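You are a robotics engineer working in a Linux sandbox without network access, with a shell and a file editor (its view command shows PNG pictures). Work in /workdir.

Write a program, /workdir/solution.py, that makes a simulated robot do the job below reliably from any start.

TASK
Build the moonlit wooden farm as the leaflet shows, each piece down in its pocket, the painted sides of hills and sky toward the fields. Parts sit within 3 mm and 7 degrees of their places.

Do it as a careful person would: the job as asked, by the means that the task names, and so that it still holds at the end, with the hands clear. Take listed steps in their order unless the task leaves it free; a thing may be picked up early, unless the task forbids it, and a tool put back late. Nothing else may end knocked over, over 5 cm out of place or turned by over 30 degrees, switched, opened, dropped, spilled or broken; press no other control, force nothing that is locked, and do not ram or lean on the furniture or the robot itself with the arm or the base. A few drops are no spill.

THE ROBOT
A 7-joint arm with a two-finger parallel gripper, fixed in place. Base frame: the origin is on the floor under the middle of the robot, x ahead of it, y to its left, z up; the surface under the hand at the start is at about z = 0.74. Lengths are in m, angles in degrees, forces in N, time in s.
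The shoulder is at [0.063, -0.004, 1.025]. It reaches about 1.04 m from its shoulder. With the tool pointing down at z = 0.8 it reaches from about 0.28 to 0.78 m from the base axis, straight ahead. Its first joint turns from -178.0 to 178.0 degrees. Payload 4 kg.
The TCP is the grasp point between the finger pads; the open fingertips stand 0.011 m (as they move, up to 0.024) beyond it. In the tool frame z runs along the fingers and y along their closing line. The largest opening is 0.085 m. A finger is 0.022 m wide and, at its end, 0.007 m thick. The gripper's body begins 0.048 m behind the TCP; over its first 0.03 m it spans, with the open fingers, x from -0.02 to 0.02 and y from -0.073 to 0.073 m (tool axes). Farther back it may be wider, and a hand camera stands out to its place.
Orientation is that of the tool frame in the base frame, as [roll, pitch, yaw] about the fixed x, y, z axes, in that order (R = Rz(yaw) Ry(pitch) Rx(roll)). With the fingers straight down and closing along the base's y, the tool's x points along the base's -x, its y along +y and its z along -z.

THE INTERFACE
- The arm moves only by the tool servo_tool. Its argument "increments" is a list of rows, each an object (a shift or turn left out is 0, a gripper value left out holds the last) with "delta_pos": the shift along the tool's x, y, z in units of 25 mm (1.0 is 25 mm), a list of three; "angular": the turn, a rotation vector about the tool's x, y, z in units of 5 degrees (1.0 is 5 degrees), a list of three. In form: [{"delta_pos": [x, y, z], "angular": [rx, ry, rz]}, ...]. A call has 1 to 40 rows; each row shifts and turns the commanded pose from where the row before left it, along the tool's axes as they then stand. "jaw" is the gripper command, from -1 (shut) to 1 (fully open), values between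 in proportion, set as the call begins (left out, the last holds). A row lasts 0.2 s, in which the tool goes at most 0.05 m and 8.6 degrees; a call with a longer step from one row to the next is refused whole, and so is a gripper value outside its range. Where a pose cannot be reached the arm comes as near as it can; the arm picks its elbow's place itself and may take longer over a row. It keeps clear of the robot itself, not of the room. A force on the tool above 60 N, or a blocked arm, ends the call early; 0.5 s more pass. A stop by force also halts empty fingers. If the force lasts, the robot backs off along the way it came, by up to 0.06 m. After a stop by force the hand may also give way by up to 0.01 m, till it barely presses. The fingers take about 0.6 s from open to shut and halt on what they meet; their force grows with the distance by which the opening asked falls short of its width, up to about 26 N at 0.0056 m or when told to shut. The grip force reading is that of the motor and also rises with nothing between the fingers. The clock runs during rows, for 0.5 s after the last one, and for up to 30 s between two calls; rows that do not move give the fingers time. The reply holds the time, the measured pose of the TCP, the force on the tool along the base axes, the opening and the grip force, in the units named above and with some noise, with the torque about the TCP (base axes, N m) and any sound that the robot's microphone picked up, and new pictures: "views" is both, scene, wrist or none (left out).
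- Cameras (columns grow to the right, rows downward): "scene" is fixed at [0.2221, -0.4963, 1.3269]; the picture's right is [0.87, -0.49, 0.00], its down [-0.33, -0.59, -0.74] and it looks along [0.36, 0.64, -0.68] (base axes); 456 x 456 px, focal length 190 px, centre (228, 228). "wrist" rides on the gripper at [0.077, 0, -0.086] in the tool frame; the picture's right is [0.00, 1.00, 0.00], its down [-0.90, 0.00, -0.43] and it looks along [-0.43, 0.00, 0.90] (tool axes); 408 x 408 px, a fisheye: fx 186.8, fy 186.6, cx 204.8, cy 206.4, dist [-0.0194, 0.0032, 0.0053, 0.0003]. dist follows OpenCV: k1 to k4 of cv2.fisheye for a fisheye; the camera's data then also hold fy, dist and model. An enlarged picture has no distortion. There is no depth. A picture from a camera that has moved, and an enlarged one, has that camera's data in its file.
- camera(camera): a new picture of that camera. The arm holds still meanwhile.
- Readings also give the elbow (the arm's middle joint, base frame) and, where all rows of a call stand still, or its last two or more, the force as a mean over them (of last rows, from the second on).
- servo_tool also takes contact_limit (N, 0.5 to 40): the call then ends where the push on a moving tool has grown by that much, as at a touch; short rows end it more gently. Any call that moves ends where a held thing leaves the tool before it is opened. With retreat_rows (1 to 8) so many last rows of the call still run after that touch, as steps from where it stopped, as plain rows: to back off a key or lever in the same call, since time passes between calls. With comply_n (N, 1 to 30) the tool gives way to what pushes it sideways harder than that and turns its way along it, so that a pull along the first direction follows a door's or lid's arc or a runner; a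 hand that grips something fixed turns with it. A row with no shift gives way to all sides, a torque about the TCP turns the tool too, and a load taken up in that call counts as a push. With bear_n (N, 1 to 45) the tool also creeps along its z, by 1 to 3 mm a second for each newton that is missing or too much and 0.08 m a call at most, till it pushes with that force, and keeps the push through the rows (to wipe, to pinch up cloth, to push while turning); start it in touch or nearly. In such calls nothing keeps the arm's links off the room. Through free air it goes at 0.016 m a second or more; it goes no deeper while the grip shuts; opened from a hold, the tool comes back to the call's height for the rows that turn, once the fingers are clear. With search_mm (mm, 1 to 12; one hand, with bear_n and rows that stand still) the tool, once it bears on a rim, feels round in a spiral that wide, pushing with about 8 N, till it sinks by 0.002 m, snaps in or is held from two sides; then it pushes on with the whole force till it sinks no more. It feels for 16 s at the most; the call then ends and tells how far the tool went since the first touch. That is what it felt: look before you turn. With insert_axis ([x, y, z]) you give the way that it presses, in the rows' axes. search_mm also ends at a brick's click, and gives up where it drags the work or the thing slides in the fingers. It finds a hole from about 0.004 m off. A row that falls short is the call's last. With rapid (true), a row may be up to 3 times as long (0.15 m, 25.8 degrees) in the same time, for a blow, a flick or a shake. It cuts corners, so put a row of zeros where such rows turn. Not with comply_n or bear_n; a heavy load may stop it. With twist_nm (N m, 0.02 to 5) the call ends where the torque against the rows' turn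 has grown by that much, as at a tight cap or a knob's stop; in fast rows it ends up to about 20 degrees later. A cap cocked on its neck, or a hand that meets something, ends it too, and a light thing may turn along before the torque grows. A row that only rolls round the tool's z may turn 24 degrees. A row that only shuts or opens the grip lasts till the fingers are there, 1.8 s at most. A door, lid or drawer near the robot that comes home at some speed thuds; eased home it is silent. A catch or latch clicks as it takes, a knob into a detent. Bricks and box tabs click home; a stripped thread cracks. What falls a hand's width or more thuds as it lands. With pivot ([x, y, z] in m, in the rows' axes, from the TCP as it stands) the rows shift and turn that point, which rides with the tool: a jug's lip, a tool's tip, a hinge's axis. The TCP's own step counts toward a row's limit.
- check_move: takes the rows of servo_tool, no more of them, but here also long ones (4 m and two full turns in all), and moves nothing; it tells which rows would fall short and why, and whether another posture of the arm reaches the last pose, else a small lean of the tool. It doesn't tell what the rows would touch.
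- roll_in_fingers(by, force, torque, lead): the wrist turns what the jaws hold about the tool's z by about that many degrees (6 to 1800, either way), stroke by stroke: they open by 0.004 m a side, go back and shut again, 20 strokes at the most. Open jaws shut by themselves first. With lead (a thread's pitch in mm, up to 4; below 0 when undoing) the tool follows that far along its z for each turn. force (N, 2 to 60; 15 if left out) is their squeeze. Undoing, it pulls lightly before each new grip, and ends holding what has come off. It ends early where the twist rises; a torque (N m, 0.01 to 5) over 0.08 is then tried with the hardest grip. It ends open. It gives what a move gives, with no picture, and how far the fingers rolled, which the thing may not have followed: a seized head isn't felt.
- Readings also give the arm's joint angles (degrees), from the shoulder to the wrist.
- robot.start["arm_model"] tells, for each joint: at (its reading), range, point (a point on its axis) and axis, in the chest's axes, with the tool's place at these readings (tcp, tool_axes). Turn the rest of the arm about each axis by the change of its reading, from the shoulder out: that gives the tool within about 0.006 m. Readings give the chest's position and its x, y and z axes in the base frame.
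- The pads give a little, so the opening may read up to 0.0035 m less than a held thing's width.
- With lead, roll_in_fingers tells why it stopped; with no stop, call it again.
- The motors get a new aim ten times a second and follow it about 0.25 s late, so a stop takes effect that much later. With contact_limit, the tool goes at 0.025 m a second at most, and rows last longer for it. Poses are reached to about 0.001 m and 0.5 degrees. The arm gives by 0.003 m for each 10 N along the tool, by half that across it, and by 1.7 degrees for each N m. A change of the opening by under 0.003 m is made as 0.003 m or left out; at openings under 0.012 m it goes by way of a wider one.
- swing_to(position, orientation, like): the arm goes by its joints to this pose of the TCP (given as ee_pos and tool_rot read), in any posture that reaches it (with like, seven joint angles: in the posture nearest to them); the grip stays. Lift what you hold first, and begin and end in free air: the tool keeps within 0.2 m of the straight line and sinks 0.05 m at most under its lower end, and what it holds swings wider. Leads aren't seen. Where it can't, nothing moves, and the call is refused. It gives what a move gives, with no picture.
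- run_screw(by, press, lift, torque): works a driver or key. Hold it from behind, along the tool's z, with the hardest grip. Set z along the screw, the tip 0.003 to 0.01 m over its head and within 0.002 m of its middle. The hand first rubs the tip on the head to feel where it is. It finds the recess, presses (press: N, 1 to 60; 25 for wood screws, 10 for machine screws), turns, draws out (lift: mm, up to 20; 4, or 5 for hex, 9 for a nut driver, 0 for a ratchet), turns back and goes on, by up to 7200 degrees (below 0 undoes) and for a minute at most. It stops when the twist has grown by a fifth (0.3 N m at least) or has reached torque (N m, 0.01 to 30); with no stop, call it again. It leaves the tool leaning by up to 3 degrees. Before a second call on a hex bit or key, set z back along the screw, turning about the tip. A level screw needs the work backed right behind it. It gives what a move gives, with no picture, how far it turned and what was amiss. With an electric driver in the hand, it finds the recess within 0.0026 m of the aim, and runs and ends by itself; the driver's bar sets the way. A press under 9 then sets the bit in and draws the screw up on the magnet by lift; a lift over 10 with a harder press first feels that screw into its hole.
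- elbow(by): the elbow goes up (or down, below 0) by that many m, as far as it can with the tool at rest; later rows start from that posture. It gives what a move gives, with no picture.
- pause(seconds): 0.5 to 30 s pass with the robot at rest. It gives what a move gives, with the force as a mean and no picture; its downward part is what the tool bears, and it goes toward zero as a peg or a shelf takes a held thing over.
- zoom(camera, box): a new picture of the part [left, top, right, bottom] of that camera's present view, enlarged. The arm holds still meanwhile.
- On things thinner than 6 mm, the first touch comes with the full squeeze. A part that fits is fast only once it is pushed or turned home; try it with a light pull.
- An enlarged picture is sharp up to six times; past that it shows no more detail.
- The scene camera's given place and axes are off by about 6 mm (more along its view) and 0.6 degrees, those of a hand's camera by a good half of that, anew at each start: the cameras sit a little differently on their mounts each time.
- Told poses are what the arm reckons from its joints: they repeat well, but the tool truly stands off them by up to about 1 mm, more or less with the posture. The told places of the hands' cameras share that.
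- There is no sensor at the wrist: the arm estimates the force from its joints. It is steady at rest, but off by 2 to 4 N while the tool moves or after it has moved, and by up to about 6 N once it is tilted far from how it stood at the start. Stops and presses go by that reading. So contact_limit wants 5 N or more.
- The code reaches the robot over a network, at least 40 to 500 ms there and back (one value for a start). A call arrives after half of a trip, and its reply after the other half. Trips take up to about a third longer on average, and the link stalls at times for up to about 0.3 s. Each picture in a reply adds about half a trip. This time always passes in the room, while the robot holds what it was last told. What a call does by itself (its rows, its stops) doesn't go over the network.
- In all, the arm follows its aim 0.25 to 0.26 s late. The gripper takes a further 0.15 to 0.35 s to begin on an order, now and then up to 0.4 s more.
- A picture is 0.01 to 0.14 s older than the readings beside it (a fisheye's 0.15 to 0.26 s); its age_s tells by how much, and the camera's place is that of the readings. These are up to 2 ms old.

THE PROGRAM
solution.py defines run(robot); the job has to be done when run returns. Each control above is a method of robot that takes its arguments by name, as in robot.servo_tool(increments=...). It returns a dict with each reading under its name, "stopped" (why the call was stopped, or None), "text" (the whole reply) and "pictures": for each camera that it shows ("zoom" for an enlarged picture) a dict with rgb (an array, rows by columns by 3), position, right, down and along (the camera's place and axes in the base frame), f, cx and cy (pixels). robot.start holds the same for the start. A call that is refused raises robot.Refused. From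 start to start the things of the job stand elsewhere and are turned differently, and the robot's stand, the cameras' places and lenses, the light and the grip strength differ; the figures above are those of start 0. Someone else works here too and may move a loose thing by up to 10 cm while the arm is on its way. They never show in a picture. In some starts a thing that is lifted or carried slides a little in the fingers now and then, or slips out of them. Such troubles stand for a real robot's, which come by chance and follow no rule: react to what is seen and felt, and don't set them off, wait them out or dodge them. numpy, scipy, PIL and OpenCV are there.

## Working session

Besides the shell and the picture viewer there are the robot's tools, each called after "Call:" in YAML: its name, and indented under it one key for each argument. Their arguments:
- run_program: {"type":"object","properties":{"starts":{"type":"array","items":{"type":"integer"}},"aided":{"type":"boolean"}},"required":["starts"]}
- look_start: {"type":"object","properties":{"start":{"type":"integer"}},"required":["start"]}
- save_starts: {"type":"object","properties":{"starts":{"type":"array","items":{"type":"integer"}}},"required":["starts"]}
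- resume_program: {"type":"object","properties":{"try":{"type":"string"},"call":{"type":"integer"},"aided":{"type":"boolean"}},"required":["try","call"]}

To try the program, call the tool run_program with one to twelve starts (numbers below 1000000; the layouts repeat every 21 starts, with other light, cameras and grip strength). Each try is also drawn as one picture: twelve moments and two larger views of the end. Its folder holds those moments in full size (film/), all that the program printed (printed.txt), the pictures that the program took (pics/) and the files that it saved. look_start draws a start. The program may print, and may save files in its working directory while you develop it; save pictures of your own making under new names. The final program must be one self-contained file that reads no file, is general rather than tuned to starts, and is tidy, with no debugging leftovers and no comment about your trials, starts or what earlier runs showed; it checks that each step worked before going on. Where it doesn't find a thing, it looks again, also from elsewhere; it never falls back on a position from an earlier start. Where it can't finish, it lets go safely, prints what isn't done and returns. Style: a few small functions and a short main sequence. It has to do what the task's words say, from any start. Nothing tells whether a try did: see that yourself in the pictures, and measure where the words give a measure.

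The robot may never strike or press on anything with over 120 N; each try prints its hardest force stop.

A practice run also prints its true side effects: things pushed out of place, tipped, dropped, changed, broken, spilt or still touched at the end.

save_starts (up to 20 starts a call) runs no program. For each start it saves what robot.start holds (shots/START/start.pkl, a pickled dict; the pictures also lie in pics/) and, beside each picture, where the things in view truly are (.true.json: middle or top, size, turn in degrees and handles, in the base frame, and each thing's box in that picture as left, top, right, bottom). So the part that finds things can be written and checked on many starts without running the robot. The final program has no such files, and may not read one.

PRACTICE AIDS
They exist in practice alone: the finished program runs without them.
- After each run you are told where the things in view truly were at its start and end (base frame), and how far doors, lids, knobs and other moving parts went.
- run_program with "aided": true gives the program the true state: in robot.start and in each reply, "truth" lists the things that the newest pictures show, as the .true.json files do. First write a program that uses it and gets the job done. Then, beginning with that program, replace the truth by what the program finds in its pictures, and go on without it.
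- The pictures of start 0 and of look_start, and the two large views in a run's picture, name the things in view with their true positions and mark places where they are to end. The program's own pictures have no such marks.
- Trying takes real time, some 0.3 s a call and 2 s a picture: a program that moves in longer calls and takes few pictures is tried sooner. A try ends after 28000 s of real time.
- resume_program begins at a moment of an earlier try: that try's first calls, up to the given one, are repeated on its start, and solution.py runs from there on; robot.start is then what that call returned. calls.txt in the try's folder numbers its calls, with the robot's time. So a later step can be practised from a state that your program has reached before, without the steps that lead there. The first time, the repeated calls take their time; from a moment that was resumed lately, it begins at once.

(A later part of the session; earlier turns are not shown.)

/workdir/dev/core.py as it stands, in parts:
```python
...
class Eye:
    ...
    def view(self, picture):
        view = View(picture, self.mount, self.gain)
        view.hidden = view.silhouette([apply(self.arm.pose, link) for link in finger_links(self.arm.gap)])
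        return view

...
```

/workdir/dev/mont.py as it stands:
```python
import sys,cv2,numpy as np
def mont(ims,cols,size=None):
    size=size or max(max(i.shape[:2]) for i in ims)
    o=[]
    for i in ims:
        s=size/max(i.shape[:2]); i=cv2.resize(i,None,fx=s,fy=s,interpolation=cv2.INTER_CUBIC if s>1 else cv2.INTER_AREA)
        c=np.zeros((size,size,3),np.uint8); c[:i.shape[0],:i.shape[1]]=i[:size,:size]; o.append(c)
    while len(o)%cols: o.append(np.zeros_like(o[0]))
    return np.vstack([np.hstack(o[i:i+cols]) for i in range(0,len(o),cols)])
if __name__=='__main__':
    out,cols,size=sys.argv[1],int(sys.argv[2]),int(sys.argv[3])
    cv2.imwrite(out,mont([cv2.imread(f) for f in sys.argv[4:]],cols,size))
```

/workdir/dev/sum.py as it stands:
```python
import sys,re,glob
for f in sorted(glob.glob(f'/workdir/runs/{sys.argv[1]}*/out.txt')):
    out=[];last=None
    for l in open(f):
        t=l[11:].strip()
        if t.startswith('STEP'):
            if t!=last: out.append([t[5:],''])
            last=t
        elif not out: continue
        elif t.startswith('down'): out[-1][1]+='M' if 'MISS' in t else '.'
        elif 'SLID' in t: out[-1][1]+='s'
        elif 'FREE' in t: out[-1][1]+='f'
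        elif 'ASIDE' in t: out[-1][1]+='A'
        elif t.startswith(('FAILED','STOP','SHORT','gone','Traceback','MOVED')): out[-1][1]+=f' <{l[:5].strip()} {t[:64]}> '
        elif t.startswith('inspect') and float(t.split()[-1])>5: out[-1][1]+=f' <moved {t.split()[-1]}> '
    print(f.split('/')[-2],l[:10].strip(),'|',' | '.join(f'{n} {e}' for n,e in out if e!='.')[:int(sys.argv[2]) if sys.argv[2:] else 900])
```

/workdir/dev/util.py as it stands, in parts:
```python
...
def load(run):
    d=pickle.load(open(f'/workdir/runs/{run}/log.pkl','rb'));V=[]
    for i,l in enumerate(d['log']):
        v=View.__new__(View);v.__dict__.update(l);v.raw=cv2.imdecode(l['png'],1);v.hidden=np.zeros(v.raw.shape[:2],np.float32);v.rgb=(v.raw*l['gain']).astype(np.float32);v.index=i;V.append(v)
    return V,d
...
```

Call:
run_program:
  starts: [105,106,107,108,109,110,111,112,113,114,115,116]

```text
start 105: the program ran to its end; ended at 1104 s after 718 calls; force stops 0; side effects: none; picture: runs/027_start105/film.png
truly, at the start (base frame, m): night sky panel middle [0.593, 0.326, 0.823], turned -90.0 degrees; olive hill panel middle [0.538, 0.326, 0.801], turned -90.0 degrees; wide green hill middle [0.483, 0.388, 0.79], turned -90.0 degrees; narrow green hill middle [0.483, 0.256, 0.789], turned -90.0 degrees; wooden moon middle [0.418, 0.416, 0.821], turned -90.0 degrees; wooden tree middle [0.363, 0.414, 0.782], turned 59.0 degrees; wooden tree middle [0.418, 0.291, 0.786], turned -90.0 degrees; wooden tree middle [0.632, 0.258, 0.773], turned -75.0 degrees; green field tile middle [0.368, 0.3, 0.758], turned 6.0 degrees; red field tile middle [0.341, 0.25, 0.758], turned -154.0 degrees; olive field tile middle [0.336, 0.183, 0.758], turned 89.0 degrees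; wooden barn middle [0.385, -0.187, 0.769], turned 136.0 degrees; barn roof middle [0.304, -0.34, 0.76], turned -174.0 degrees; wooden farmhouse middle [0.465, -0.285, 0.771], turned -87.0 degrees; farmhouse roof middle [0.283, 0.052, 0.76], turned -142.0 degrees; wooden chimney middle [0.51, -0.385, 0.746], turned 70.0 degrees
truly, at the end (base frame, m): night sky panel middle [0.566, 0.047, 0.831], turned -90.0 degrees; olive hill panel middle [0.528, 0.047, 0.809], turned -90.0 degrees; wide green hill middle [0.506, 0.108, 0.798], turned -90.0 degrees; narrow green hill middle [0.506, -0.029, 0.797], turned -90.0 degrees; wooden moon middle [0.547, 0.011, 0.829], turned -90.0 degrees; wooden tree middle [0.48, 0.016, 0.794], turned -15.0 degrees; wooden tree middle [0.48, 0.052, 0.794], turned -120.0 degrees; wooden tree middle [0.428, -0.066, 0.794], turned -30.0 degrees; green field tile middle [0.405, 0.121, 0.77], turned -45.0 degrees; red field tile middle [0.406, 0.061, 0.77], turned 135.0 degrees; olive field tile middle [0.406, 0.001, 0.77], turned 45.0 degrees; wooden barn middle [0.463, 0.147, 0.781], turned -90.0 degrees; barn roof middle [0.463, 0.147, 0.808], turned -90.0 degrees; wooden farmhouse middle [0.47, -0.031, 0.783], turned -90.0 degrees; farmhouse roof middle [0.47, -0.031, 0.813], turned -90.0 degrees; wooden chimney middle [0.469, -0.031, 0.825], turned 90.0 degrees
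The farm is built.

start 106: the program ran to its end; ended at 2317 s after 1299 calls; force stops 0; side effects: none; picture: runs/027_start106/film.png
truly, at the start (base frame, m): night sky panel middle [0.721, -0.26, 0.823], turned -135.0 degrees; olive hill panel middle [0.682, -0.221, 0.801], turned -135.0 degrees; wide green hill middle [0.687, -0.138, 0.79], turned -135.0 degrees; narrow green hill middle [0.593, -0.231, 0.789], turned -135.0 degrees; wooden moon middle [0.66, -0.072, 0.821], turned -135.0 degrees; wooden tree middle [0.389, -0.221, 0.782], turned -67.0 degrees; wooden tree middle [0.673, -0.468, 0.752], turned -148.0 degrees; wooden tree middle [0.682, -0.363, 0.773], turned 69.0 degrees; green field tile middle [0.75, -0.305, 0.749], turned -89.0 degrees; red field tile middle [0.607, -0.005, 0.758], turned -70.0 degrees; olive field tile middle [0.528, -0.139, 0.758], turned 29.0 degrees; wooden barn middle [0.124, -0.467, 0.769], turned -146.0 degrees; barn roof middle [0.199, -0.6, 0.76], turned 120.0 degrees; wooden farmhouse middle [0.244, -0.723, 0.771], turned 104.0 degrees; farmhouse roof middle [0.157, -0.403, 0.761], turned -35.0 degrees; wooden chimney middle [0.214, -0.465, 0.763], turned 37.0 degrees
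truly, at the end (base frame, m): night sky panel middle [0.513, -0.423, 0.831], turned -135.0 degrees; olive hill panel middle [0.485, -0.396, 0.809], turned -135.0 degrees; wide green hill middle [0.516, -0.339, 0.798], turned -135.0 degrees; narrow green hill middle [0.418, -0.434, 0.797], turned -135.0 degrees; wooden moon middle [0.474, -0.434, 0.829], turned -135.0 degrees; wooden tree middle [0.455, -0.359, 0.794], turned -20.0 degrees; wooden tree middle [0.336, -0.405, 0.794], turned 150.0 degrees; wooden tree middle [0.431, -0.383, 0.794], turned 46.0 degrees; green field tile middle [0.452, -0.257, 0.77], turned -90.0 degrees; red field tile middle [0.41, -0.299, 0.77], turned -90.0 degrees; olive field tile middle [0.367, -0.342, 0.77], turned 0.0 degrees; wooden barn middle [0.51, -0.279, 0.781], turned -135.0 degrees; barn roof middle [0.559, -0.283, 0.779], turned 168.0 degrees; wooden farmhouse middle [0.39, -0.411, 0.783], turned 45.0 degrees; farmhouse roof middle [0.39, -0.411, 0.813], turned 45.0 degrees; wooden chimney middle [0.39, -0.411, 0.825], turned 45.0 degrees
Not done: barn roof

start 107: the program ran to its end; ended at 1184 s after 690 calls; force stops 0; side effects: none; picture: runs/027_start107/film.png
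truly, at the start (base frame, m): night sky panel middle [0.685, -0.154, 0.823], turned -135.0 degrees; olive hill panel middle [0.646, -0.115, 0.801], turned -135.0 degrees; wide green hill middle [0.651, -0.032, 0.79], turned -135.0 degrees; narrow green hill middle [0.558, -0.125, 0.789], turned -135.0 degrees; wooden moon middle [0.625, 0.034, 0.821], turned -135.0 degrees; wooden tree middle [0.579, -0.012, 0.786], turned -135.0 degrees; wooden tree middle [0.524, -0.029, 0.782], turned 2.0 degrees; wooden tree middle [0.621, -0.376, 0.752], turned -63.0 degrees; green field tile middle [0.489, 0.013, 0.758], turned -114.0 degrees; red field tile middle [0.588, 0.076, 0.758], turned -58.0 degrees; olive field tile middle [0.409, -0.074, 0.758], turned 180.0 degrees; wooden barn middle [0.002, -0.385, 0.765], turned -69.0 degrees; barn roof middle [0.138, -0.556, 0.76], turned -144.0 degrees; wooden farmhouse middle [0.156, -0.397, 0.771], turned 146.0 degrees; farmhouse roof middle [0.268, -0.514, 0.761], turned -78.0 degrees; wooden chimney middle [0.254, -0.586, 0.763], turned -64.0 degrees
truly, at the end (base frame, m): night sky panel middle [0.469, -0.332, 0.831], turned -135.0 degrees; olive hill panel middle [0.442, -0.305, 0.809], turned -135.0 degrees; wide green hill middle [0.47, -0.246, 0.798], turned -135.0 degrees; narrow green hill middle [0.373, -0.343, 0.797], turned -135.0 degrees; wooden moon middle [0.43, -0.344, 0.829], turned -135.0 degrees; wooden tree middle [0.386, -0.293, 0.794], turned 166.0 degrees; wooden tree middle [0.411, -0.268, 0.794], turned -29.0 degrees; wooden tree middle [0.292, -0.314, 0.794], turned 0.0 degrees; green field tile middle [0.409, -0.166, 0.77], turned -180.0 degrees; red field tile middle [0.366, -0.208,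 0.77], turned -180.0 degrees; olive field tile middle [0.324, -0.251, 0.77], turned -180.0 degrees; wooden barn middle [0.466, -0.189, 0.781], turned 45.0 degrees; barn roof middle [0.467, -0.189, 0.808], turned -135.0 degrees; wooden farmhouse middle [0.346, -0.32, 0.783], turned -135.0 degrees; farmhouse roof middle [0.346, -0.32, 0.813], turned -135.0 degrees; wooden chimney middle [0.346, -0.319, 0.825], turned -45.0 degrees
The farm is built.

start 108: the program ran to its end; ended at 1032 s after 633 calls; force stops 0; side effects: none; picture: runs/027_start108/film.png
truly, at the start (base frame, m): night sky panel middle [0.614, -0.224, 0.823], turned -135.0 degrees; olive hill panel middle [0.576, -0.185, 0.801], turned -135.0 degrees; wide green hill middle [0.581, -0.103, 0.79], turned -135.0 degrees; narrow green hill middle [0.487, -0.196, 0.789], turned -135.0 degrees; wooden moon middle [0.554, -0.037, 0.821], turned -135.0 degrees; wooden tree middle [0.503, -0.354, 0.782], turned -49.0 degrees; wooden tree middle [0.349, -0.139, 0.782], turned -83.0 degrees; wooden tree middle [0.561, -0.33, 0.773], turned 142.0 degrees; green field tile middle [0.443, -0.03, 0.758], turned -92.0 degrees; red field tile middle [0.52, 0.001, 0.758], turned -100.0 degrees; olive field tile middle [0.383, -0.082, 0.758], turned 70.0 degrees; wooden barn middle [0.136, -0.433, 0.769], turned 49.0 degrees; barn roof middle [0.11, -0.368, 0.76], turned 14.0 degrees; wooden farmhouse middle [0.254, -0.563, 0.771], turned 179.0 degrees; farmhouse roof middle [0.167, -0.249, 0.761], turned -126.0 degrees; wooden chimney middle [0.177, -0.629, 0.763], turned 56.0 degrees
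truly, at the end (base frame, m): night sky panel middle [0.398, -0.403, 0.831], turned -135.0 degrees; olive hill panel middle [0.371, -0.376, 0.809], turned -135.0 degrees; wide green hill middle [0.399, -0.317, 0.798], turned -135.0 degrees; narrow green hill middle [0.302, -0.414, 0.797], turned -135.0 degrees; wooden moon middle [0.359, -0.414, 0.829], turned -135.0 degrees; wooden tree middle [0.316, -0.363, 0.794], turned -33.0 degrees; wooden tree middle [0.341, -0.339, 0.794], turned -128.0 degrees; wooden tree middle [0.221, -0.385, 0.794], turned 179.0 degrees; green field tile middle [0.337, -0.237, 0.77], turned -90.0 degrees; red field tile middle [0.295, -0.28, 0.77], turned -180.0 degrees; olive field tile middle [0.253, -0.322, 0.77], turned 0.0 degrees; wooden barn middle [0.396, -0.26, 0.781], turned 45.0 degrees; barn roof middle [0.396, -0.259, 0.808], turned 45.0 degrees; wooden farmhouse middle [0.275, -0.391, 0.783], turned -135.0 degrees; farmhouse roof middle [0.275, -0.391, 0.813], turned -135.0 degrees; wooden chimney middle [0.275, -0.391, 0.825], turned 45.0 degrees
The farm is built.

start 109: the program ran to its end; ended at 1222 s after 716 calls; force stops 0; side effects: none; picture: runs/027_start109/film.png
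truly, at the start (base frame, m): night sky panel middle [0.543, 0.276, 0.823], turned -90.0 degrees; olive hill panel middle [0.488, 0.276, 0.801], turned -90.0 degrees; wide green hill middle [0.433, 0.338, 0.79], turned -90.0 degrees; narrow green hill middle [0.433, 0.206, 0.789], turned -90.0 degrees; wooden moon middle [0.368, 0.366, 0.821], turned -90.0 degrees; wooden tree middle [0.391, 0.301, 0.775], turned -131.0 degrees; wooden tree middle [0.59, 0.08, 0.773], turned 49.0 degrees; wooden tree middle [0.368, 0.181, 0.786], turned -90.0 degrees; green field tile middle [0.29, 0.287, 0.758], turned -54.0 degrees; red field tile middle [0.284, 0.079, 0.758], turned 48.0 degrees; olive field tile middle [0.291, 0.137, 0.758], turned 147.0 degrees; wooden barn middle [0.273, -0.106, 0.769], turned 19.0 degrees; barn roof middle [0.249, -0.18, 0.76], turned 174.0 degrees; wooden farmhouse middle [0.376, -0.285, 0.771], turned -84.0 degrees; farmhouse roof middle [0.504, -0.226, 0.761], turned -149.0 degrees; wooden chimney middle [0.328, -0.41, 0.763], turned -96.0 degrees
truly, at the end (base frame, m): night sky panel middle [0.516, -0.003, 0.831], turned -90.0 degrees; olive hill panel middle [0.478, -0.003, 0.809], turned -90.0 degrees; wide green hill middle [0.456, 0.059, 0.798], turned -90.0 degrees; narrow green hill middle [0.456, -0.078, 0.797], turned -90.0 degrees; wooden moon middle [0.497, -0.039, 0.829], turned -90.0 degrees; wooden tree middle [0.378, -0.116, 0.794], turned 119.0 degrees; wooden tree middle [0.43, 0.002, 0.794], turned 45.0 degrees; wooden tree middle [0.43, -0.033, 0.794], turned -105.0 degrees; green field tile middle [0.356, 0.071, 0.77], turned -135.0 degrees; red field tile middle [0.356, 0.011, 0.77], turned 45.0 degrees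; olive field tile middle [0.356, -0.049, 0.77], turned 135.0 degrees; wooden barn middle [0.413, 0.096, 0.781], turned 90.0 degrees; barn roof middle [0.412, 0.096, 0.808], turned -90.0 degrees; wooden farmhouse middle [0.42, -0.082, 0.783], turned -90.0 degrees; farmhouse roof middle [0.421, -0.082, 0.813], turned -90.0 degrees; wooden chimney middle [0.42, -0.081, 0.825], turned -90.0 degrees
The farm is built.

start 110: the program ran to its end; ended at 926 s after 640 calls; force stops 0; side effects: none; picture: runs/027_start110/film.png
truly, at the start (base frame, m): night sky panel middle [0.685, -0.154, 0.823], turned -135.0 degrees; olive hill panel middle [0.646, -0.115, 0.801], turned -135.0 degrees; wide green hill middle [0.651, -0.032, 0.79], turned -135.0 degrees; narrow green hill middle [0.558, -0.125, 0.789], turned -135.0 degrees; wooden moon middle [0.625, 0.034, 0.821], turned -135.0 degrees; wooden tree middle [0.346, -0.137, 0.782], turned 94.0 degrees; wooden tree middle [0.5, 0.016, 0.782], turned -96.0 degrees; wooden tree middle [0.441, -0.072, 0.782], turned -112.0 degrees; green field tile middle [0.383, -0.084, 0.758], turned 82.0 degrees; red field tile middle [0.588, 0.078, 0.758], turned -64.0 degrees; olive field tile middle [0.459, -0.026, 0.758], turned -135.0 degrees; wooden barn middle [0.254, -0.583, 0.769], turned 157.0 degrees; barn roof middle [0.02, -0.481, 0.758], turned -149.0 degrees; wooden farmhouse middle [0.032, -0.392, 0.771], turned 21.0 degrees; farmhouse roof middle [0.16, -0.306, 0.761], turned 100.0 degrees; wooden chimney middle [0.204, -0.198, 0.754], turned -117.0 degrees
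truly, at the end (base frame, m): night sky panel middle [0.468, -0.332, 0.831], turned -135.0 degrees; olive hill panel middle [0.442, -0.306, 0.809], turned -135.0 degrees; wide green hill middle [0.47, -0.246, 0.798], turned -135.0 degrees; narrow green hill middle [0.372, -0.343, 0.797], turned -135.0 degrees; wooden moon middle [0.43, -0.344, 0.829], turned -135.0 degrees; wooden tree middle [0.386, -0.293, 0.794], turned 80.0 degrees; wooden tree middle [0.292, -0.314, 0.794], turned -151.0 degrees; wooden tree middle [0.411, -0.268, 0.794], turned -144.0 degrees; green field tile middle [0.408, -0.167, 0.77], turned 90.0 degrees; red field tile middle [0.365, -0.209, 0.77], turned 180.0 degrees; olive field tile middle [0.323, -0.251, 0.77], turned 180.0 degrees; wooden barn middle [0.466, -0.189, 0.781], turned -135.0 degrees; barn roof middle [0.466, -0.189, 0.808], turned -135.0 degrees; wooden farmhouse middle [0.345, -0.32, 0.783], turned 45.0 degrees; farmhouse roof middle [0.345, -0.32, 0.813], turned 45.0 degrees; wooden chimney middle [0.344, -0.32, 0.825], turned -136.0 degrees
The farm is built.

start 111: the program ran to its end; ended at 1412 s after 711 calls; force stops 0; side effects: none; picture: runs/027_start111/film.png
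truly, at the start (base frame, m): night sky panel middle [0.295, 0.756, 0.823], turned -45.0 degrees; olive hill panel middle [0.256, 0.717, 0.801], turned -45.0 degrees; wide green hill middle [0.173, 0.722, 0.79], turned -45.0 degrees; narrow green hill middle [0.267, 0.629, 0.789], turned -45.0 degrees; wooden moon middle [0.107, 0.696, 0.821], turned -45.0 degrees; wooden tree middle [0.121, 0.644, 0.782], turned -44.0 degrees; wooden tree middle [0.054, 0.647, 0.782], turned 46.0 degrees; wooden tree middle [0.196, 0.506, 0.782], turned 34.0 degrees; green field tile middle [0.263, 0.426, 0.758], turned 145.0 degrees; red field tile middle [0.105, 0.59, 0.758], turned -28.0 degrees; olive field tile middle [0.151, 0.532, 0.758], turned 76.0 degrees; wooden barn middle [0.616, 0.438, 0.769], turned -25.0 degrees; barn roof middle [0.315, 0.347, 0.76], turned 149.0 degrees; wooden farmhouse middle [0.475, 0.199, 0.771], turned -164.0 degrees; farmhouse roof middle [0.542, 0.267, 0.761], turned -154.0 degrees; wooden chimney middle [0.672, 0.195, 0.763], turned -49.0 degrees
truly, at the end (base frame, m): night sky panel middle [0.474, 0.539, 0.831], turned -45.0 degrees; olive hill panel middle [0.447, 0.513, 0.809], turned -45.0 degrees; wide green hill middle [0.388, 0.541, 0.798], turned -45.0 degrees; narrow green hill middle [0.485, 0.444, 0.797], turned -45.0 degrees; wooden moon middle [0.485, 0.501, 0.829], turned -45.0 degrees; wooden tree middle [0.455, 0.363, 0.794], turned -43.0 degrees; wooden tree middle [0.434, 0.457, 0.794], turned -14.0 degrees; wooden tree middle [0.41, 0.482, 0.794], turned 15.0 degrees; green field tile middle [0.308, 0.479, 0.77], turned -180.0 degrees; red field tile middle [0.35, 0.437, 0.77], turned -90.0 degrees; olive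 field tile middle [0.393, 0.394, 0.77], turned 90.0 degrees; wooden barn middle [0.33, 0.537, 0.781], turned -45.0 degrees; barn roof middle [0.33, 0.537, 0.808], turned 135.0 degrees; wooden farmhouse middle [0.462, 0.416, 0.783], turned 135.0 degrees; farmhouse roof middle [0.462, 0.416, 0.813], turned 135.0 degrees; wooden chimney middle [0.462, 0.417, 0.825], turned -45.0 degrees
The farm is built.

start 112: the program ran to its end; ended at 1180 s after 723 calls; force stops 0; side effects: none; picture: runs/027_start112/film.png
truly, at the start (base frame, m): night sky panel middle [0.543, 0.376, 0.823], turned -90.0 degrees; olive hill panel middle [0.488, 0.376, 0.801], turned -90.0 degrees; wide green hill middle [0.433, 0.438, 0.79], turned -90.0 degrees; narrow green hill middle [0.433, 0.306, 0.789], turned -90.0 degrees; wooden moon middle [0.368, 0.466, 0.821], turned -90.0 degrees; wooden tree middle [0.368, 0.401, 0.786], turned -90.0 degrees; wooden tree middle [0.294, 0.108, 0.782], turned -135.0 degrees; green field tile middle [0.315, 0.407, 0.758], turned 160.0 degrees; red field tile middle [0.294, 0.471, 0.758], turned 40.0 degrees; olive field tile middle [0.279, 0.197, 0.758], turned 47.0 degrees; wooden barn middle [0.384, -0.114, 0.769], turned 53.0 degrees; barn roof middle [0.227, -0.165, 0.756], turned -83.0 degrees; wooden farmhouse middle [0.424, -0.298, 0.771], turned 12.0 degrees; farmhouse roof middle [0.391, -0.209, 0.761], turned 32.0 degrees; wooden chimney middle [0.394, -0.334, 0.746], turned 93.0 degrees; wooden silo middle [0.556, 0.084, 0.78], turned 102.0 degrees
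truly, at the end (base frame, m): night sky panel middle [0.516, 0.097, 0.831], turned -90.0 degrees; olive hill panel middle [0.478, 0.097, 0.809], turned -90.0 degrees; wide green hill middle [0.456, 0.158, 0.798], turned -90.0 degrees; narrow green hill middle [0.457, 0.022, 0.797], turned -90.0 degrees; wooden moon middle [0.497, 0.062, 0.829], turned -90.0 degrees; wooden tree middle [0.43, 0.101, 0.794], turned -149.0 degrees; wooden tree middle [0.379, -0.016, 0.794], turned 168.0 degrees; wooden tree middle [0.43, 0.066, 0.794], turned -151.0 degrees; green field tile middle [0.356, 0.171, 0.77], turned 135.0 degrees; red field tile middle [0.356, 0.111, 0.77], turned -45.0 degrees; olive field tile middle [0.356, 0.052, 0.77], turned 45.0 degrees; wooden barn middle [0.413, 0.196, 0.781], turned 90.0 degrees; barn roof middle [0.412, 0.196, 0.808], turned 90.0 degrees; wooden farmhouse middle [0.421, 0.019, 0.783], turned 90.0 degrees; farmhouse roof middle [0.421, 0.019, 0.813], turned 90.0 degrees; wooden chimney middle [0.421, 0.019, 0.825], turned 90.0 degrees
The farm is built.

start 113: the program ran to its end; ended at 99 s after 46 calls; force stops 0; side effects: none; picture: runs/027_start113/film.png
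truly, at the start (base frame, m): night sky panel middle [0.685, -0.295, 0.823], turned -135.0 degrees; olive hill panel middle [0.646, -0.256, 0.801], turned -135.0 degrees; wide green hill middle [0.651, -0.173, 0.79], turned -135.0 degrees; narrow green hill middle [0.558, -0.267, 0.789], turned -135.0 degrees; wooden moon middle [0.625, -0.108, 0.821], turned -135.0 degrees; wooden tree middle [0.677, -0.354, 0.773], turned -96.0 degrees; wooden tree middle [0.506, -0.187, 0.782], turned -4.0 degrees; wooden tree middle [0.567, -0.481, 0.773], turned -131.0 degrees; green field tile middle [0.517, -0.13, 0.758], turned -135.0 degrees; red field tile middle [0.547, -0.064, 0.758], turned -180.0 degrees; olive field tile middle [0.402, -0.225, 0.758], turned -144.0 degrees; wooden barn middle [0.071, -0.468, 0.767], turned 172.0 degrees; barn roof middle [0.25, -0.656, 0.76], turned -65.0 degrees; wooden farmhouse middle [0.185, -0.7, 0.771], turned 104.0 degrees; farmhouse roof middle [0.001, -0.543, 0.76], turned 141.0 degrees; wooden chimney middle [0.435, -0.577, 0.763], turned 180.0 degrees
truly, at the end (base frame, m): night sky panel middle [0.685, -0.295, 0.823], turned -135.0 degrees; olive hill panel middle [0.646, -0.256, 0.801], turned -135.0 degrees; wide green hill middle [0.651, -0.173, 0.79], turned -135.0 degrees; narrow green hill middle [0.558, -0.267, 0.789], turned -135.0 degrees; wooden moon middle [0.625, -0.108, 0.821], turned -135.0 degrees; wooden tree middle [0.677, -0.354, 0.773], turned -96.0 degrees; wooden tree middle [0.506, -0.187, 0.782], turned -4.0 degrees; wooden tree middle [0.567, -0.481, 0.773], turned -131.0 degrees; green field tile middle [0.517, -0.13, 0.758], turned -135.0 degrees; red field tile middle [0.547, -0.064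, 0.758], turned -180.0 degrees; olive field tile middle [0.402, -0.225, 0.758], turned -144.0 degrees; wooden barn middle [0.071, -0.468, 0.767], turned 172.0 degrees; barn roof middle [0.25, -0.656, 0.76], turned -65.0 degrees; wooden farmhouse middle [0.185, -0.7, 0.771], turned 104.0 degrees; farmhouse roof middle [0.001, -0.543, 0.76], turned 141.0 degrees; wooden chimney middle [0.435, -0.577, 0.763], turned 180.0 degrees
Stopped: the sky is not in sight
Not done: green tile, red tile, olive tile, farmhouse, barn, pumpkin, silo, dome, farmhouse roof, barn roof, left tree, middle tree, right tree, chimney, wide hill, narrow hill, olive hill, moon, sky

start 114: the program ran to its end; ended at 2092 s after 1323 calls; force stops 0; side effects: none; picture: runs/027_start114/film.png
truly, at the start (base frame, m): night sky panel middle [0.721, -0.189, 0.823], turned -135.0 degrees; olive hill panel middle [0.682, -0.15, 0.801], turned -135.0 degrees; wide green hill middle [0.687, -0.067, 0.79], turned -135.0 degrees; narrow green hill middle [0.593, -0.161, 0.789], turned -135.0 degrees; wooden moon middle [0.66, -0.002, 0.821], turned -135.0 degrees; wooden tree middle [0.769, -0.217, 0.773], turned 57.0 degrees; wooden tree middle [0.572, -0.09, 0.786], turned -135.0 degrees; wooden tree middle [0.354, -0.183, 0.782], turned -139.0 degrees; green field tile middle [0.544, -0.012, 0.758], turned -135.0 degrees; red field tile middle [0.593, 0.037, 0.758], turned -135.0 degrees; olive field tile middle [0.516, -0.078, 0.758], turned 89.0 degrees; wooden barn middle [0.295, -0.591, 0.769], turned 102.0 degrees; barn roof middle [0.068, -0.424, 0.76], turned -73.0 degrees; wooden farmhouse middle [0.289, -0.415, 0.771], turned 180.0 degrees; farmhouse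 roof middle [0.144, -0.54, 0.761], turned 154.0 degrees; wooden chimney middle [0.233, -0.301, 0.763], turned -2.0 degrees
truly, at the end (base frame, m): night sky panel middle [0.505, -0.367, 0.831], turned -135.0 degrees; olive hill panel middle [0.478, -0.34, 0.809], turned -135.0 degrees; wide green hill middle [0.506, -0.281, 0.798], turned -135.0 degrees; narrow green hill middle [0.409, -0.378, 0.797], turned -135.0 degrees; wooden moon middle [0.388, -0.45, 0.771], turned -55.0 degrees; wooden tree middle [0.328, -0.349, 0.794], turned 86.0 degrees; wooden tree middle [0.422, -0.328, 0.794], turned -179.0 degrees; wooden tree middle [0.447, -0.303, 0.794], turned -151.0 degrees; green field tile middle [0.444, -0.201, 0.77], turned -180.0 degrees; red field tile middle [0.402, -0.244, 0.77], turned -180.0 degrees; olive field tile middle [0.36, -0.286, 0.77], turned 90.0 degrees; wooden barn middle [0.502, -0.224, 0.781], turned -135.0 degrees; barn roof middle [0.502, -0.224, 0.808], turned 45.0 degrees; wooden farmhouse middle [0.382, -0.355, 0.783], turned -135.0 degrees; farmhouse roof middle [0.382, -0.355, 0.813], turned -135.0 degrees; wooden chimney middle [0.382, -0.355, 0.825], turned -45.0 degrees
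Not done: moon

start 115: the program ran to its end; ended at 1864 s after 960 calls; force stops 0; side effects: none; picture: runs/027_start115/film.png
truly, at the start (base frame, m): night sky panel middle [0.685, -0.224, 0.823], turned -135.0 degrees; olive hill panel middle [0.646, -0.185, 0.801], turned -135.0 degrees; wide green hill middle [0.651, -0.103, 0.79], turned -135.0 degrees; narrow green hill middle [0.558, -0.196, 0.789], turned -135.0 degrees; wooden moon middle [0.625, -0.037, 0.821], turned -135.0 degrees; wooden tree middle [0.386, -0.171, 0.782], turned -156.0 degrees; wooden tree middle [0.579, -0.083, 0.786], turned -45.0 degrees; wooden tree middle [0.73, -0.245, 0.773], turned -128.0 degrees; green field tile middle [0.52, -0.076, 0.758], turned -103.0 degrees; red field tile middle [0.558, 0.002, 0.758], turned -135.0 degrees; olive field tile middle [0.341, -0.216, 0.758], turned 152.0 degrees; wooden barn middle [0.256, -0.549, 0.769], turned 149.0 degrees; barn roof middle [0.062, -0.44, 0.76], turned -57.0 degrees; wooden farmhouse middle [0.244, -0.641, 0.771], turned -68.0 degrees; farmhouse roof middle [0.124, -0.626, 0.761], turned -90.0 degrees; wooden chimney middle [0.206, -0.315, 0.763], turned -112.0 degrees
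truly, at the end (base frame, m): night sky panel middle [0.469, -0.403, 0.831], turned -135.0 degrees; olive hill panel middle [0.442, -0.376, 0.809], turned -135.0 degrees; wide green hill middle [0.47, -0.317, 0.798], turned -135.0 degrees; narrow green hill middle [0.374, -0.414, 0.797], turned -135.0 degrees; wooden moon middle [0.431, -0.415, 0.829], turned -135.0 degrees; wooden tree middle [0.411, -0.339, 0.794], turned -166.0 degrees; wooden tree middle [0.292, -0.385, 0.794], turned -108.0 degrees; wooden tree middle [0.387, -0.363, 0.794], turned -150.0 degrees; green field tile middle [0.409, -0.238, 0.77], turned -90.0 degrees; red field tile middle [0.366, -0.28, 0.77], turned 90.0 degrees; olive field tile middle [0.324, -0.322, 0.77], turned 180.0 degrees; wooden barn middle [0.466, -0.26, 0.781], turned -135.0 degrees; barn roof middle [0.466, -0.26, 0.808], turned 45.0 degrees; wooden farmhouse middle [0.346, -0.391, 0.783], turned -135.0 degrees; farmhouse roof middle [0.346, -0.391, 0.813], turned -135.0 degrees; wooden chimney middle [0.346, -0.391, 0.825], turned -135.0 degrees
The farm is built.

start 116: the program ran to its end; ended at 1069 s after 733 calls; force stops 0; side effects: none; picture: runs/027_start116/film.png
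truly, at the start (base frame, m): night sky panel middle [0.756, -0.224, 0.823], turned -135.0 degrees; olive hill panel middle [0.717, -0.185, 0.801], turned -135.0 degrees; wide green hill middle [0.722, -0.103, 0.79], turned -135.0 degrees; narrow green hill middle [0.629, -0.196, 0.789], turned -135.0 degrees; wooden moon middle [0.696, -0.037, 0.821], turned -135.0 degrees; wooden tree middle [0.544, -0.084, 0.782], turned -83.0 degrees; wooden tree middle [0.607, -0.125, 0.786], turned -135.0 degrees; green field tile middle [0.579, -0.047, 0.758], turned -135.0 degrees; red field tile middle [0.639, -0.023, 0.758], turned 146.0 degrees; olive field tile middle [0.514, -0.137, 0.758], turned -173.0 degrees; wooden barn middle [0.19, -0.658, 0.766], turned 98.0 degrees; barn roof middle [0.128, -0.441, 0.76], turned -65.0 degrees; wooden farmhouse middle [0.405, -0.551, 0.771], turned 25.0 degrees; farmhouse roof middle [0.273, -0.315, 0.761], turned 76.0 degrees; wooden silo middle [0.353, -0.622, 0.78], turned -108.0 degrees; silo dome middle [0.21, -0.516, 0.759], turned 15.0 degrees
truly, at the end (base frame, m): night sky panel middle [0.539, -0.403, 0.831], turned -135.0 degrees; olive hill panel middle [0.512, -0.376, 0.809], turned -135.0 degrees; wide green hill middle [0.541, -0.317, 0.798], turned -135.0 degrees; narrow green hill middle [0.444, -0.414, 0.797], turned -135.0 degrees; wooden moon middle [0.501, -0.414, 0.829], turned -135.0 degrees; wooden tree middle [0.457, -0.364, 0.794], turned -106.0 degrees; wooden tree middle [0.482, -0.339, 0.794], turned -152.0 degrees; wooden tree middle [0.362, -0.385, 0.794], turned -12.0 degrees; green field tile middle [0.479, -0.237, 0.77], turned -180.0 degrees; red field tile middle [0.437, -0.279,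 0.77], turned 90.0 degrees; olive field tile middle [0.394, -0.322, 0.77], turned -180.0 degrees; wooden barn middle [0.537, -0.26, 0.781], turned -135.0 degrees; barn roof middle [0.537, -0.259, 0.808], turned 45.0 degrees; wooden farmhouse middle [0.417, -0.391, 0.783], turned 45.0 degrees; farmhouse roof middle [0.417, -0.39, 0.813], turned 45.0 degrees; wooden chimney middle [0.416, -0.39, 0.825], turned 135.0 degrees
The farm is built.
```

```bash
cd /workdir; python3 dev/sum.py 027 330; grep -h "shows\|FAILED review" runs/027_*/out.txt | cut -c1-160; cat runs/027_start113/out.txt
```

```text
027_start105 1104 v216 | barn roof  <moved 8.18> . | left tree fMs. | right tree sM. | chimney A.Af..
027_start106 2317 v413 | green tile A.. | red tile .. | farmhouse  <425 SHORT 4.68 0.48 [-32.3, 45.0, 20.8, 89.0, -5.5, 47.6, -83.7]>  <430 SHORT 4.04 0.31 [-32.3, 45.0, 21.1, 89.3, -5.4, 47.3, -83.9]> M <442 SHORT 3.00 0.36 [-32.3, 44.9, 21.3, 90.0, -6.3, 46.5, -82.7]>  <443 SHORT 3.01 0.44 [-32.3, 44.8, 21.3, 90.2, -6.3, 46.3, -82.6]> Ms. <478 FAILED 
027_start107 1183 v210 | right tree A.As..
027_start108 1032 v200 | barn s. | narrow hill s.
027_start109 1222 v214 | green tile s. | farmhouse  <256 FAILED the farmhouse has moved>  <moved 63.08> . | silo s. | right tree A. <moved 5.18> A..
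027_start110 926 v206 | farmhouse  <moved 9.28> .
027_start111 1411 v225 | silo M. | right tree M. | olive hill . <1147 FAILED the olive hill does not sit home> . | sky . <1368 STOP None [1.1, -1.6, -1.5] []>  <1368 SHORT 152.28 6.38 [83.8, 61.8, -9.1, 2.2, 8.6, 100.9, 0.2]>  <1374 STOP None [0.7, -0.1, -1.4] []>  <1374 SHORT 116.05 8.43 [73.7, 61.9, 3.1, 1.6, -3.1, 101.1, 0.0]> 
027_start112 1180 v225 | chimney A.A <756 FAILED the chimney has moved>  <771 FAILED the chimney is not where it was> A..
027_start113 99 v18 | 
027_start114 2092 v489 | red tile M. | barn roof  <moved 7.50> . | left tree MMM. | right tree A.. | chimney .. | sky  <1174 SHORT 9.61 0.32 [-44.2, 41.6, -1.9, 67.5, -3.9, 70.7, 88.8]> . <1196 SHORT 11.85 1.04 [-43.2, 40.6, -2.3, 66.8, -3.6, 72.7, 87.2]>  <1207 FAILED the sky does not sit home> . <1294 STOP None [-0.4, 0.8, 0.6] []>  <1294 SHORT 27.28 
027_start115 1863 v283 | green tile  <141 FAILED the fingers missed the green tile>  <moved 84.82> . | olive tile M. | pumpkin  <456 FAILED the fingers missed the pumpkin>  <moved 29.81> A <497 SHORT 4.24 0.15 [-99.6, 58.8, 15.3, 71.1, -26.1, 80.9, -15.1]>  <498 STOP stopped in row 6: the held thing left the tool; the command>  <498 SHORT 5.27 0.14 [-99
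027_start116 1068 v218 | farmhouse roof MMM. | left tree f. | middle tree M. | right tree A.. | moon M. | sky . <1041 STOP None [-1.3, 0.7, 1.4] []>  <1041 SHORT 76.79 3.34 [-9.3, 61.7, -6.6, 2.3, 6.4, 100.9, 0.3]> 
 1084 v205   shows 0.78 0.87 0.92 0.68 0.77 0.69 0.79 0.73 0.76 0.52 0.74 0.81 0.83 0.47 0.79
 1762 v313   shows 0.77 0.88 0.88 0.59 0.74 0.01 0.76 0.69 0.67 0.55 0.12 0.77 0.79 0.45 0.80
 1798 v330   FAILED review barn roof
 1815 v335   FAILED review barn
 2085 v368   shows 0.82 0.84 0.82 0.69 0.72 0.77 0.73 0.71 0.43 0.15 0.76 0.49 0.36 0.74 0.71
 2291 v400   shows 0.82 0.84 0.80 0.70 0.71 0.79 0.74 0.66 0.52 0.17 0.73 0.63 0.27 0.70 0.79
 1162 v199   shows 0.76 0.83 0.89 0.64 0.72 0.59 0.68 0.70 0.72 0.48 0.71 0.64 0.66 0.53 0.76
 1009 v189   shows 0.84 0.82 0.87 0.69 0.67 0.76 0.69 0.65 0.77 0.60 0.75 0.82 0.81 0.53 0.76
 1197 v203   shows 0.78 0.85 0.88 0.71 0.72 0.78 0.77 0.67 0.74 0.59 0.77 0.75 0.88 0.55 0.84
  901 v189   shows 0.66 0.69 0.79 0.55 0.67 0.51 0.74 0.65 0.73 0.42 0.75 0.66 0.75 0.52 0.78
 1382 v214   shows 0.80 0.85 0.86 0.65 0.75 0.70 0.73 0.69 0.73 0.42 0.76 0.79 0.82 0.44 0.75
  799 v145   shows 0.81 0.89 0.83 0.69 0.75 0.83 0.77 0.77 0.76 0.77
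 1160 v214   shows 0.71 0.76 0.72 0.72 0.62 0.71 0.69 0.70 0.68 0.40 0.73 0.73 0.70 0.34 0.80
 1302 v249   shows 0.76 0.86 0.84 0.64 0.70 0.63 0.72 0.72 0.76 0.48 0.76 0.76 0.79 0.00 0.78
 1323 v258   FAILED review moon
 1436 v285   shows 0.74 0.74 0.80 0.74 0.64 0.71 0.67 0.68 0.77 0.43 0.73 0.81 0.78
 1499 v301   shows 0.72 0.79 0.79 0.76 0.66 0.71 0.74 0.76 0.77 0.43 0.79 0.80 0.76
 1536 v313   shows 0.78 0.89 0.87 0.68 0.69 0.62 0.72 0.74 0.77 0.54 0.81 0.79 0.79
 1576 v325   shows 0.76 0.81 0.82 0.76 0.72 0.72 0.71 0.73 0.79 0.43 0.75 0.81 0.85
 1616 v337   shows 0.75 0.84 0.84 0.77 0.66 0.73 0.75 0.77 0.77 0.47 0.78 0.84 0.80
 1721 v364   shows 0.76 0.86 0.86 0.66 0.76 0.69 0.77 0.77 0.77 0.50 0.76 0.80 0.84 0.84
 1767 v380   shows 0.75 0.82 0.84 0.75 0.79 0.69 0.74 0.73 0.79 0.42 0.73 0.82 0.77 0.84
 1831 v398   shows 0.77 0.85 0.86 0.77 0.66 0.76 0.75 0.77 0.77 0.45 0.81 0.84 0.76 0.86
 1874 v414   shows 0.74 0.86 0.87 0.67 0.77 0.65 0.77 0.75 0.76 0.45 0.74 0.79 0.83 0.83
 1921 v430   shows 0.81 0.82 0.87 0.77 0.76 0.72 0.77 0.75 0.80 0.46 0.71 0.82 0.76 0.83
 1985 v448   shows 0.72 0.79 0.81 0.77 0.65 0.69 0.68 0.72 0.78 0.44 0.77 0.76 0.71 0.73
 2028 v464   shows 0.78 0.87 0.84 0.64 0.70 0.65 0.75 0.73 0.73 0.50 0.74 0.76 0.82 0.79
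 2075 v480   shows 0.80 0.83 0.86 0.76 0.72 0.70 0.76 0.73 0.80 0.42 0.74 0.82 0.76 0.85
  535 v80    shows 0.58 0.62 0.72 0.50 0.75
  916 v140   shows 0.71 0.71 0.88 0.76 0.75 0.74 0.72
 1836 v272   shows 0.71 0.70 0.84 0.76 0.57 0.61 0.78 0.71 0.74 0.52 0.70 0.70 0.77 0.32 0.80
 1050 v207   shows 0.78 0.88 0.87 0.61 0.75 0.68 0.76 0.76 0.72 0.50 0.77 0.80 0.79 0.44 0.81
   67 v10  CAL 0.99 [ 0.2  0.6  0.5 -0.1 -0.2  0.4] [ 405.  -411.   766.7    0.1    0.1  -45.1]
   99 v18    find sky 0.00 None
   99 v18  END cpu 2.59
```

```bash
cd /workdir; cat dev/t17.py; cat dev/util.py
```

```text
"""t17.py COLS SIZE run:idx,idx run:idx ... -> /tmp/a.png (centre crops with overlays)"""
from util import *
ims=[]
for a in sys.argv[3:]:
    r,l=a.split(':');V,d=loadf(r.replace('_','_start'))
    for i in map(int,l.split(',')):
        im=bgr(V[i],f'{r}:{i}');last={}
        for tag,name,pose,idx in d['keep']:
            if i in idx and pose is not None and tag!='held0': last[name,tag=='find' and len(idx)>4 and len(last)]=pose
        for (name,_),pose in last.items():
            if name: draw(im,V[i],SHAPES[name],pose)
            else:
                for u in V[i].project(apply(pose,rim_points(POCKETS)[0])): cv2.circle(im,tuple(u.round().astype(int)),0,(255,255,0),-1)
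        ims.append(im)
sheet(ims,int(sys.argv[1]),'/tmp/a.png',int(sys.argv[2]))
import sys,pickle,time,json,glob,types;sys.path.insert(0,'/workdir/dev')
from core import *
from mont import mont
np.set_printoptions(suppress=True,precision=2,linewidth=200)
def load(run):
    d=pickle.load(open(f'/workdir/runs/{run}/log.pkl','rb'));V=[]
    for i,l in enumerate(d['log']):
        v=View.__new__(View);v.__dict__.update(l);v.raw=cv2.imdecode(l['png'],1);v.hidden=np.zeros(v.raw.shape[:2],np.float32);v.rgb=(v.raw*l['gain']).astype(np.float32);v.index=i;V.append(v)
    return V,d
def vec(T): return np.r_[T[:3,3]*1000,Rotation.from_matrix(T[:3,:3]).as_rotvec(degrees=True)]
def bgr(v,txt=None):
    im=np.ascontiguousarray(v.rgb.clip(0,255).astype(np.uint8)[:,:,::-1])
    if txt is not None: cv2.putText(im,str(txt),(5,20),0,.7,(0,255,255),2)
    return im
def truth(s):
    T={}
    for c in('scene','wrist'):
        for x in json.load(open(f'/workdir/shots/{s%21}/pics/000_{c}.true.json'))['things']: T[x['name'],tuple(x['centre'])]=x
    return list(T.values())
def true_board(s):
    sky=[x for x in truth(s) if 'sky' in x['name']][0]
    return shift(*sky['centre'][:2],.769)@turn(Z,sky['yaw']+90)@shift(-.118,-.28)
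def fake_arm(s=0): return Arm(types.SimpleNamespace(start=pickle.load(open(f'/workdir/shots/{s}/start.pkl','rb'))))
NAMES={'night sky panel':'sky','olive hill panel':'olive hill','wide green hill':'wide hill','narrow green hill':'narrow hill','wooden moon':'moon','wooden tree':'tree','green field tile':'green tile','red field tile':'red tile','olive field tile':'olive tile','wooden barn':'barn','barn roof':'barn roof','wooden farmhouse':'farmhouse','farmhouse roof':'farmhouse roof','wooden chimney':'chimney','wooden silo':'silo','silo dome':'dome','wooden pumpkin':'pumpkin'}
def load13(s):
    V,d=load(f'013_start{s}');B,M=pickle.load(open('/workdir/dev/cal13.pkl','rb'))[s]
    px=np.vstack([v.raw[::4,::4].reshape(-1,3) for v in V[10:18]]).astype(float);g=190/np.median(px[(px.min(1)>110)&(px.max(1)<1.3*px.min(1))],0)
    for v in V: v.pose=v.told@M;v.gain=g;v.balance(g)
    return V,B,M
S13=(0,1,2,4,7,8,10,13,14,15)

def load78():
    M=nudge([-2.3,-.8,-3.5,0,.05,-.12]);o={}
    for n in '78':
        for i,l in enumerate(pickle.load(open(f'/workdir/runs/00{n}_start0/log.pkl','rb'))):
            if l['tag'] not in('hand','multi'): v=o[f'{n}.{i}']=View(l['pic'],M,190/np.array([191.9,192.6,194.0]));v.tag=l['tag']
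    return o
PC=dict(green=(120,160,0),leaf=(0,255,0),olive=(0,220,220),orange=(0,140,255),brown=(30,60,130),red=(0,0,255),navy=(255,0,0),grey=(200,0,200),white=(255,255,255),wood=(70,70,70))
def labels(v):
    im=np.zeros(v.rgb.shape,np.uint8)
    for n,c in PC.items(): im[v.paints[n]>.5]=c
    return im
def draw(im,v,shape,pose,col=(255,255,0),k=1):
    for _,_,px,_ in outline(shape,pose,v):
        for u in px: cv2.circle(im,tuple(((u+.5)*k-.5).round().astype(int)),0 if k<2 else 1,col,-1)
    return im
def cmp_truth(s,name,pose):
    c=apply(pose,SHAPES[name].middle);T=[x for x in truth(s) if NAMES.get(x['name'])==name]
    if not T: return ''
    x=min(T,key=lambda x:np.linalg.norm(c-x['centre']));return 'err %s tilt %d'%(((c-x['centre'])*1000).round(1),x['tilt'])
def loadf(run):
    V,d=load(run)
    class L(list):
        def __getitem__(s,i):
            if isinstance(i,slice): return [s[k] for k in range(*i.indices(len(s)))]
            v=list.__getitem__(s,i)
            if not hasattr(v,'paints'): v.balance(v.gain);v.hidden=v.silhouette([apply(v.tool,l) for l in finger_links(v.gap)])
            return v
    return L(V),d
def sheet(ims,cols,out,size=None):
    if size: ims=[cv2.resize(i,(size,size),interpolation=cv2.INTER_AREA) for i in ims]
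    ims=ims+[ims[0]*0]*(-len(ims)%cols)
    cv2.imwrite(out,np.vstack([np.hstack(ims[k:k+cols]) for k in range(0,len(ims),cols)]))
def loadf(run):
    d=pickle.load(open(f'/workdir/runs/{run}/log.pkl','rb'))
    class L:
        @functools.lru_cache(10)
        def one(s,i):
            l=d['log'][i];v=View.__new__(View);v.__dict__.update(l);v.raw=cv2.imdecode(l['png'],1);v.hidden=np.zeros(v.raw.shape[:2],np.float32);v.index=i
            v.balance(v.gain if np.ndim(v.gain) else d['log'][-1]['gain']);v.hidden=v.silhouette([apply(v.tool,l) for l in finger_links(v.gap)]);return v
        def __getitem__(s,i): return [s.one(k) for k in range(*i.indices(len(s)))] if isinstance(i,slice) else [s.one(k) for k in i] if isinstance(i,(list,tuple)) else s.one(i)
        def __len__(s): return len(d['log'])
    return L(),d
@functools.lru_cache(1)
def RUN(r,s): return loadf(f'{r}_start{s}')
def offline(r,s):
    """a Builder with the scene that run r found at start s, without a robot"""
    V,d=RUN(r,s);B=[k[2] for k in d['keep'] if k[0]=='board'][0];idx=d['keep'][0][3]
    sc=Scene(B,V[idx]);F=[k for k in itertools.takewhile(lambda k:k[0]!='board',d['keep'])][1:]
    for p,k in zip(sc.pieces,F):
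        p.pose=[k[2] for k in F if k[1]==p.name][sum(q.name==p.name and q.pose is not None for q in sc.pieces)];p.resolve(p.middle-B[:3,3])
    b=Builder.__new__(Builder);b.arm=fake_arm(s%21);b.eye=Eye(b.arm);b.scene=sc;b.held=None;b.arm.board=B
    return b
```

```bash
cd /workdir/dev; export OMP_NUM_THREADS=1; python3 t17.py 4 400 027_113:11,12,13,14,15,16,17,18; cat > t40.py <<'E'
from util import *
V,d=load('027_start113')
for v in V[11:19]: print(v.gain, v.raw.shape, np.median(v.raw.reshape(-1,3),0))
colours = np.vstack([view.raw[::4, ::4].reshape(-1, 3) for view in V[11:19]])
m=(colours.min(1) > 100) & (colours.max(1) < 1.3 * colours.min(1))
print(m.mean(),np.median(colours[m], 0))
E
python3 t40.py
```

```text
1.0 (408, 408, 3) [249. 208. 148.]
1.0 (408, 408, 3) [234. 182. 125.]
1.0 (408, 408, 3) [226. 175. 113.]
1.0 (408, 408, 3) [252. 210. 150.]
1.0 (408, 408, 3) [254. 245. 232.]
1.0 (408, 408, 3) [253. 234. 201.]
1.0 (408, 408, 3) [241. 202. 144.]
1.0 (408, 408, 3) [241. 209. 175.]
0.3883842752787389 [255. 253. 240.]
```

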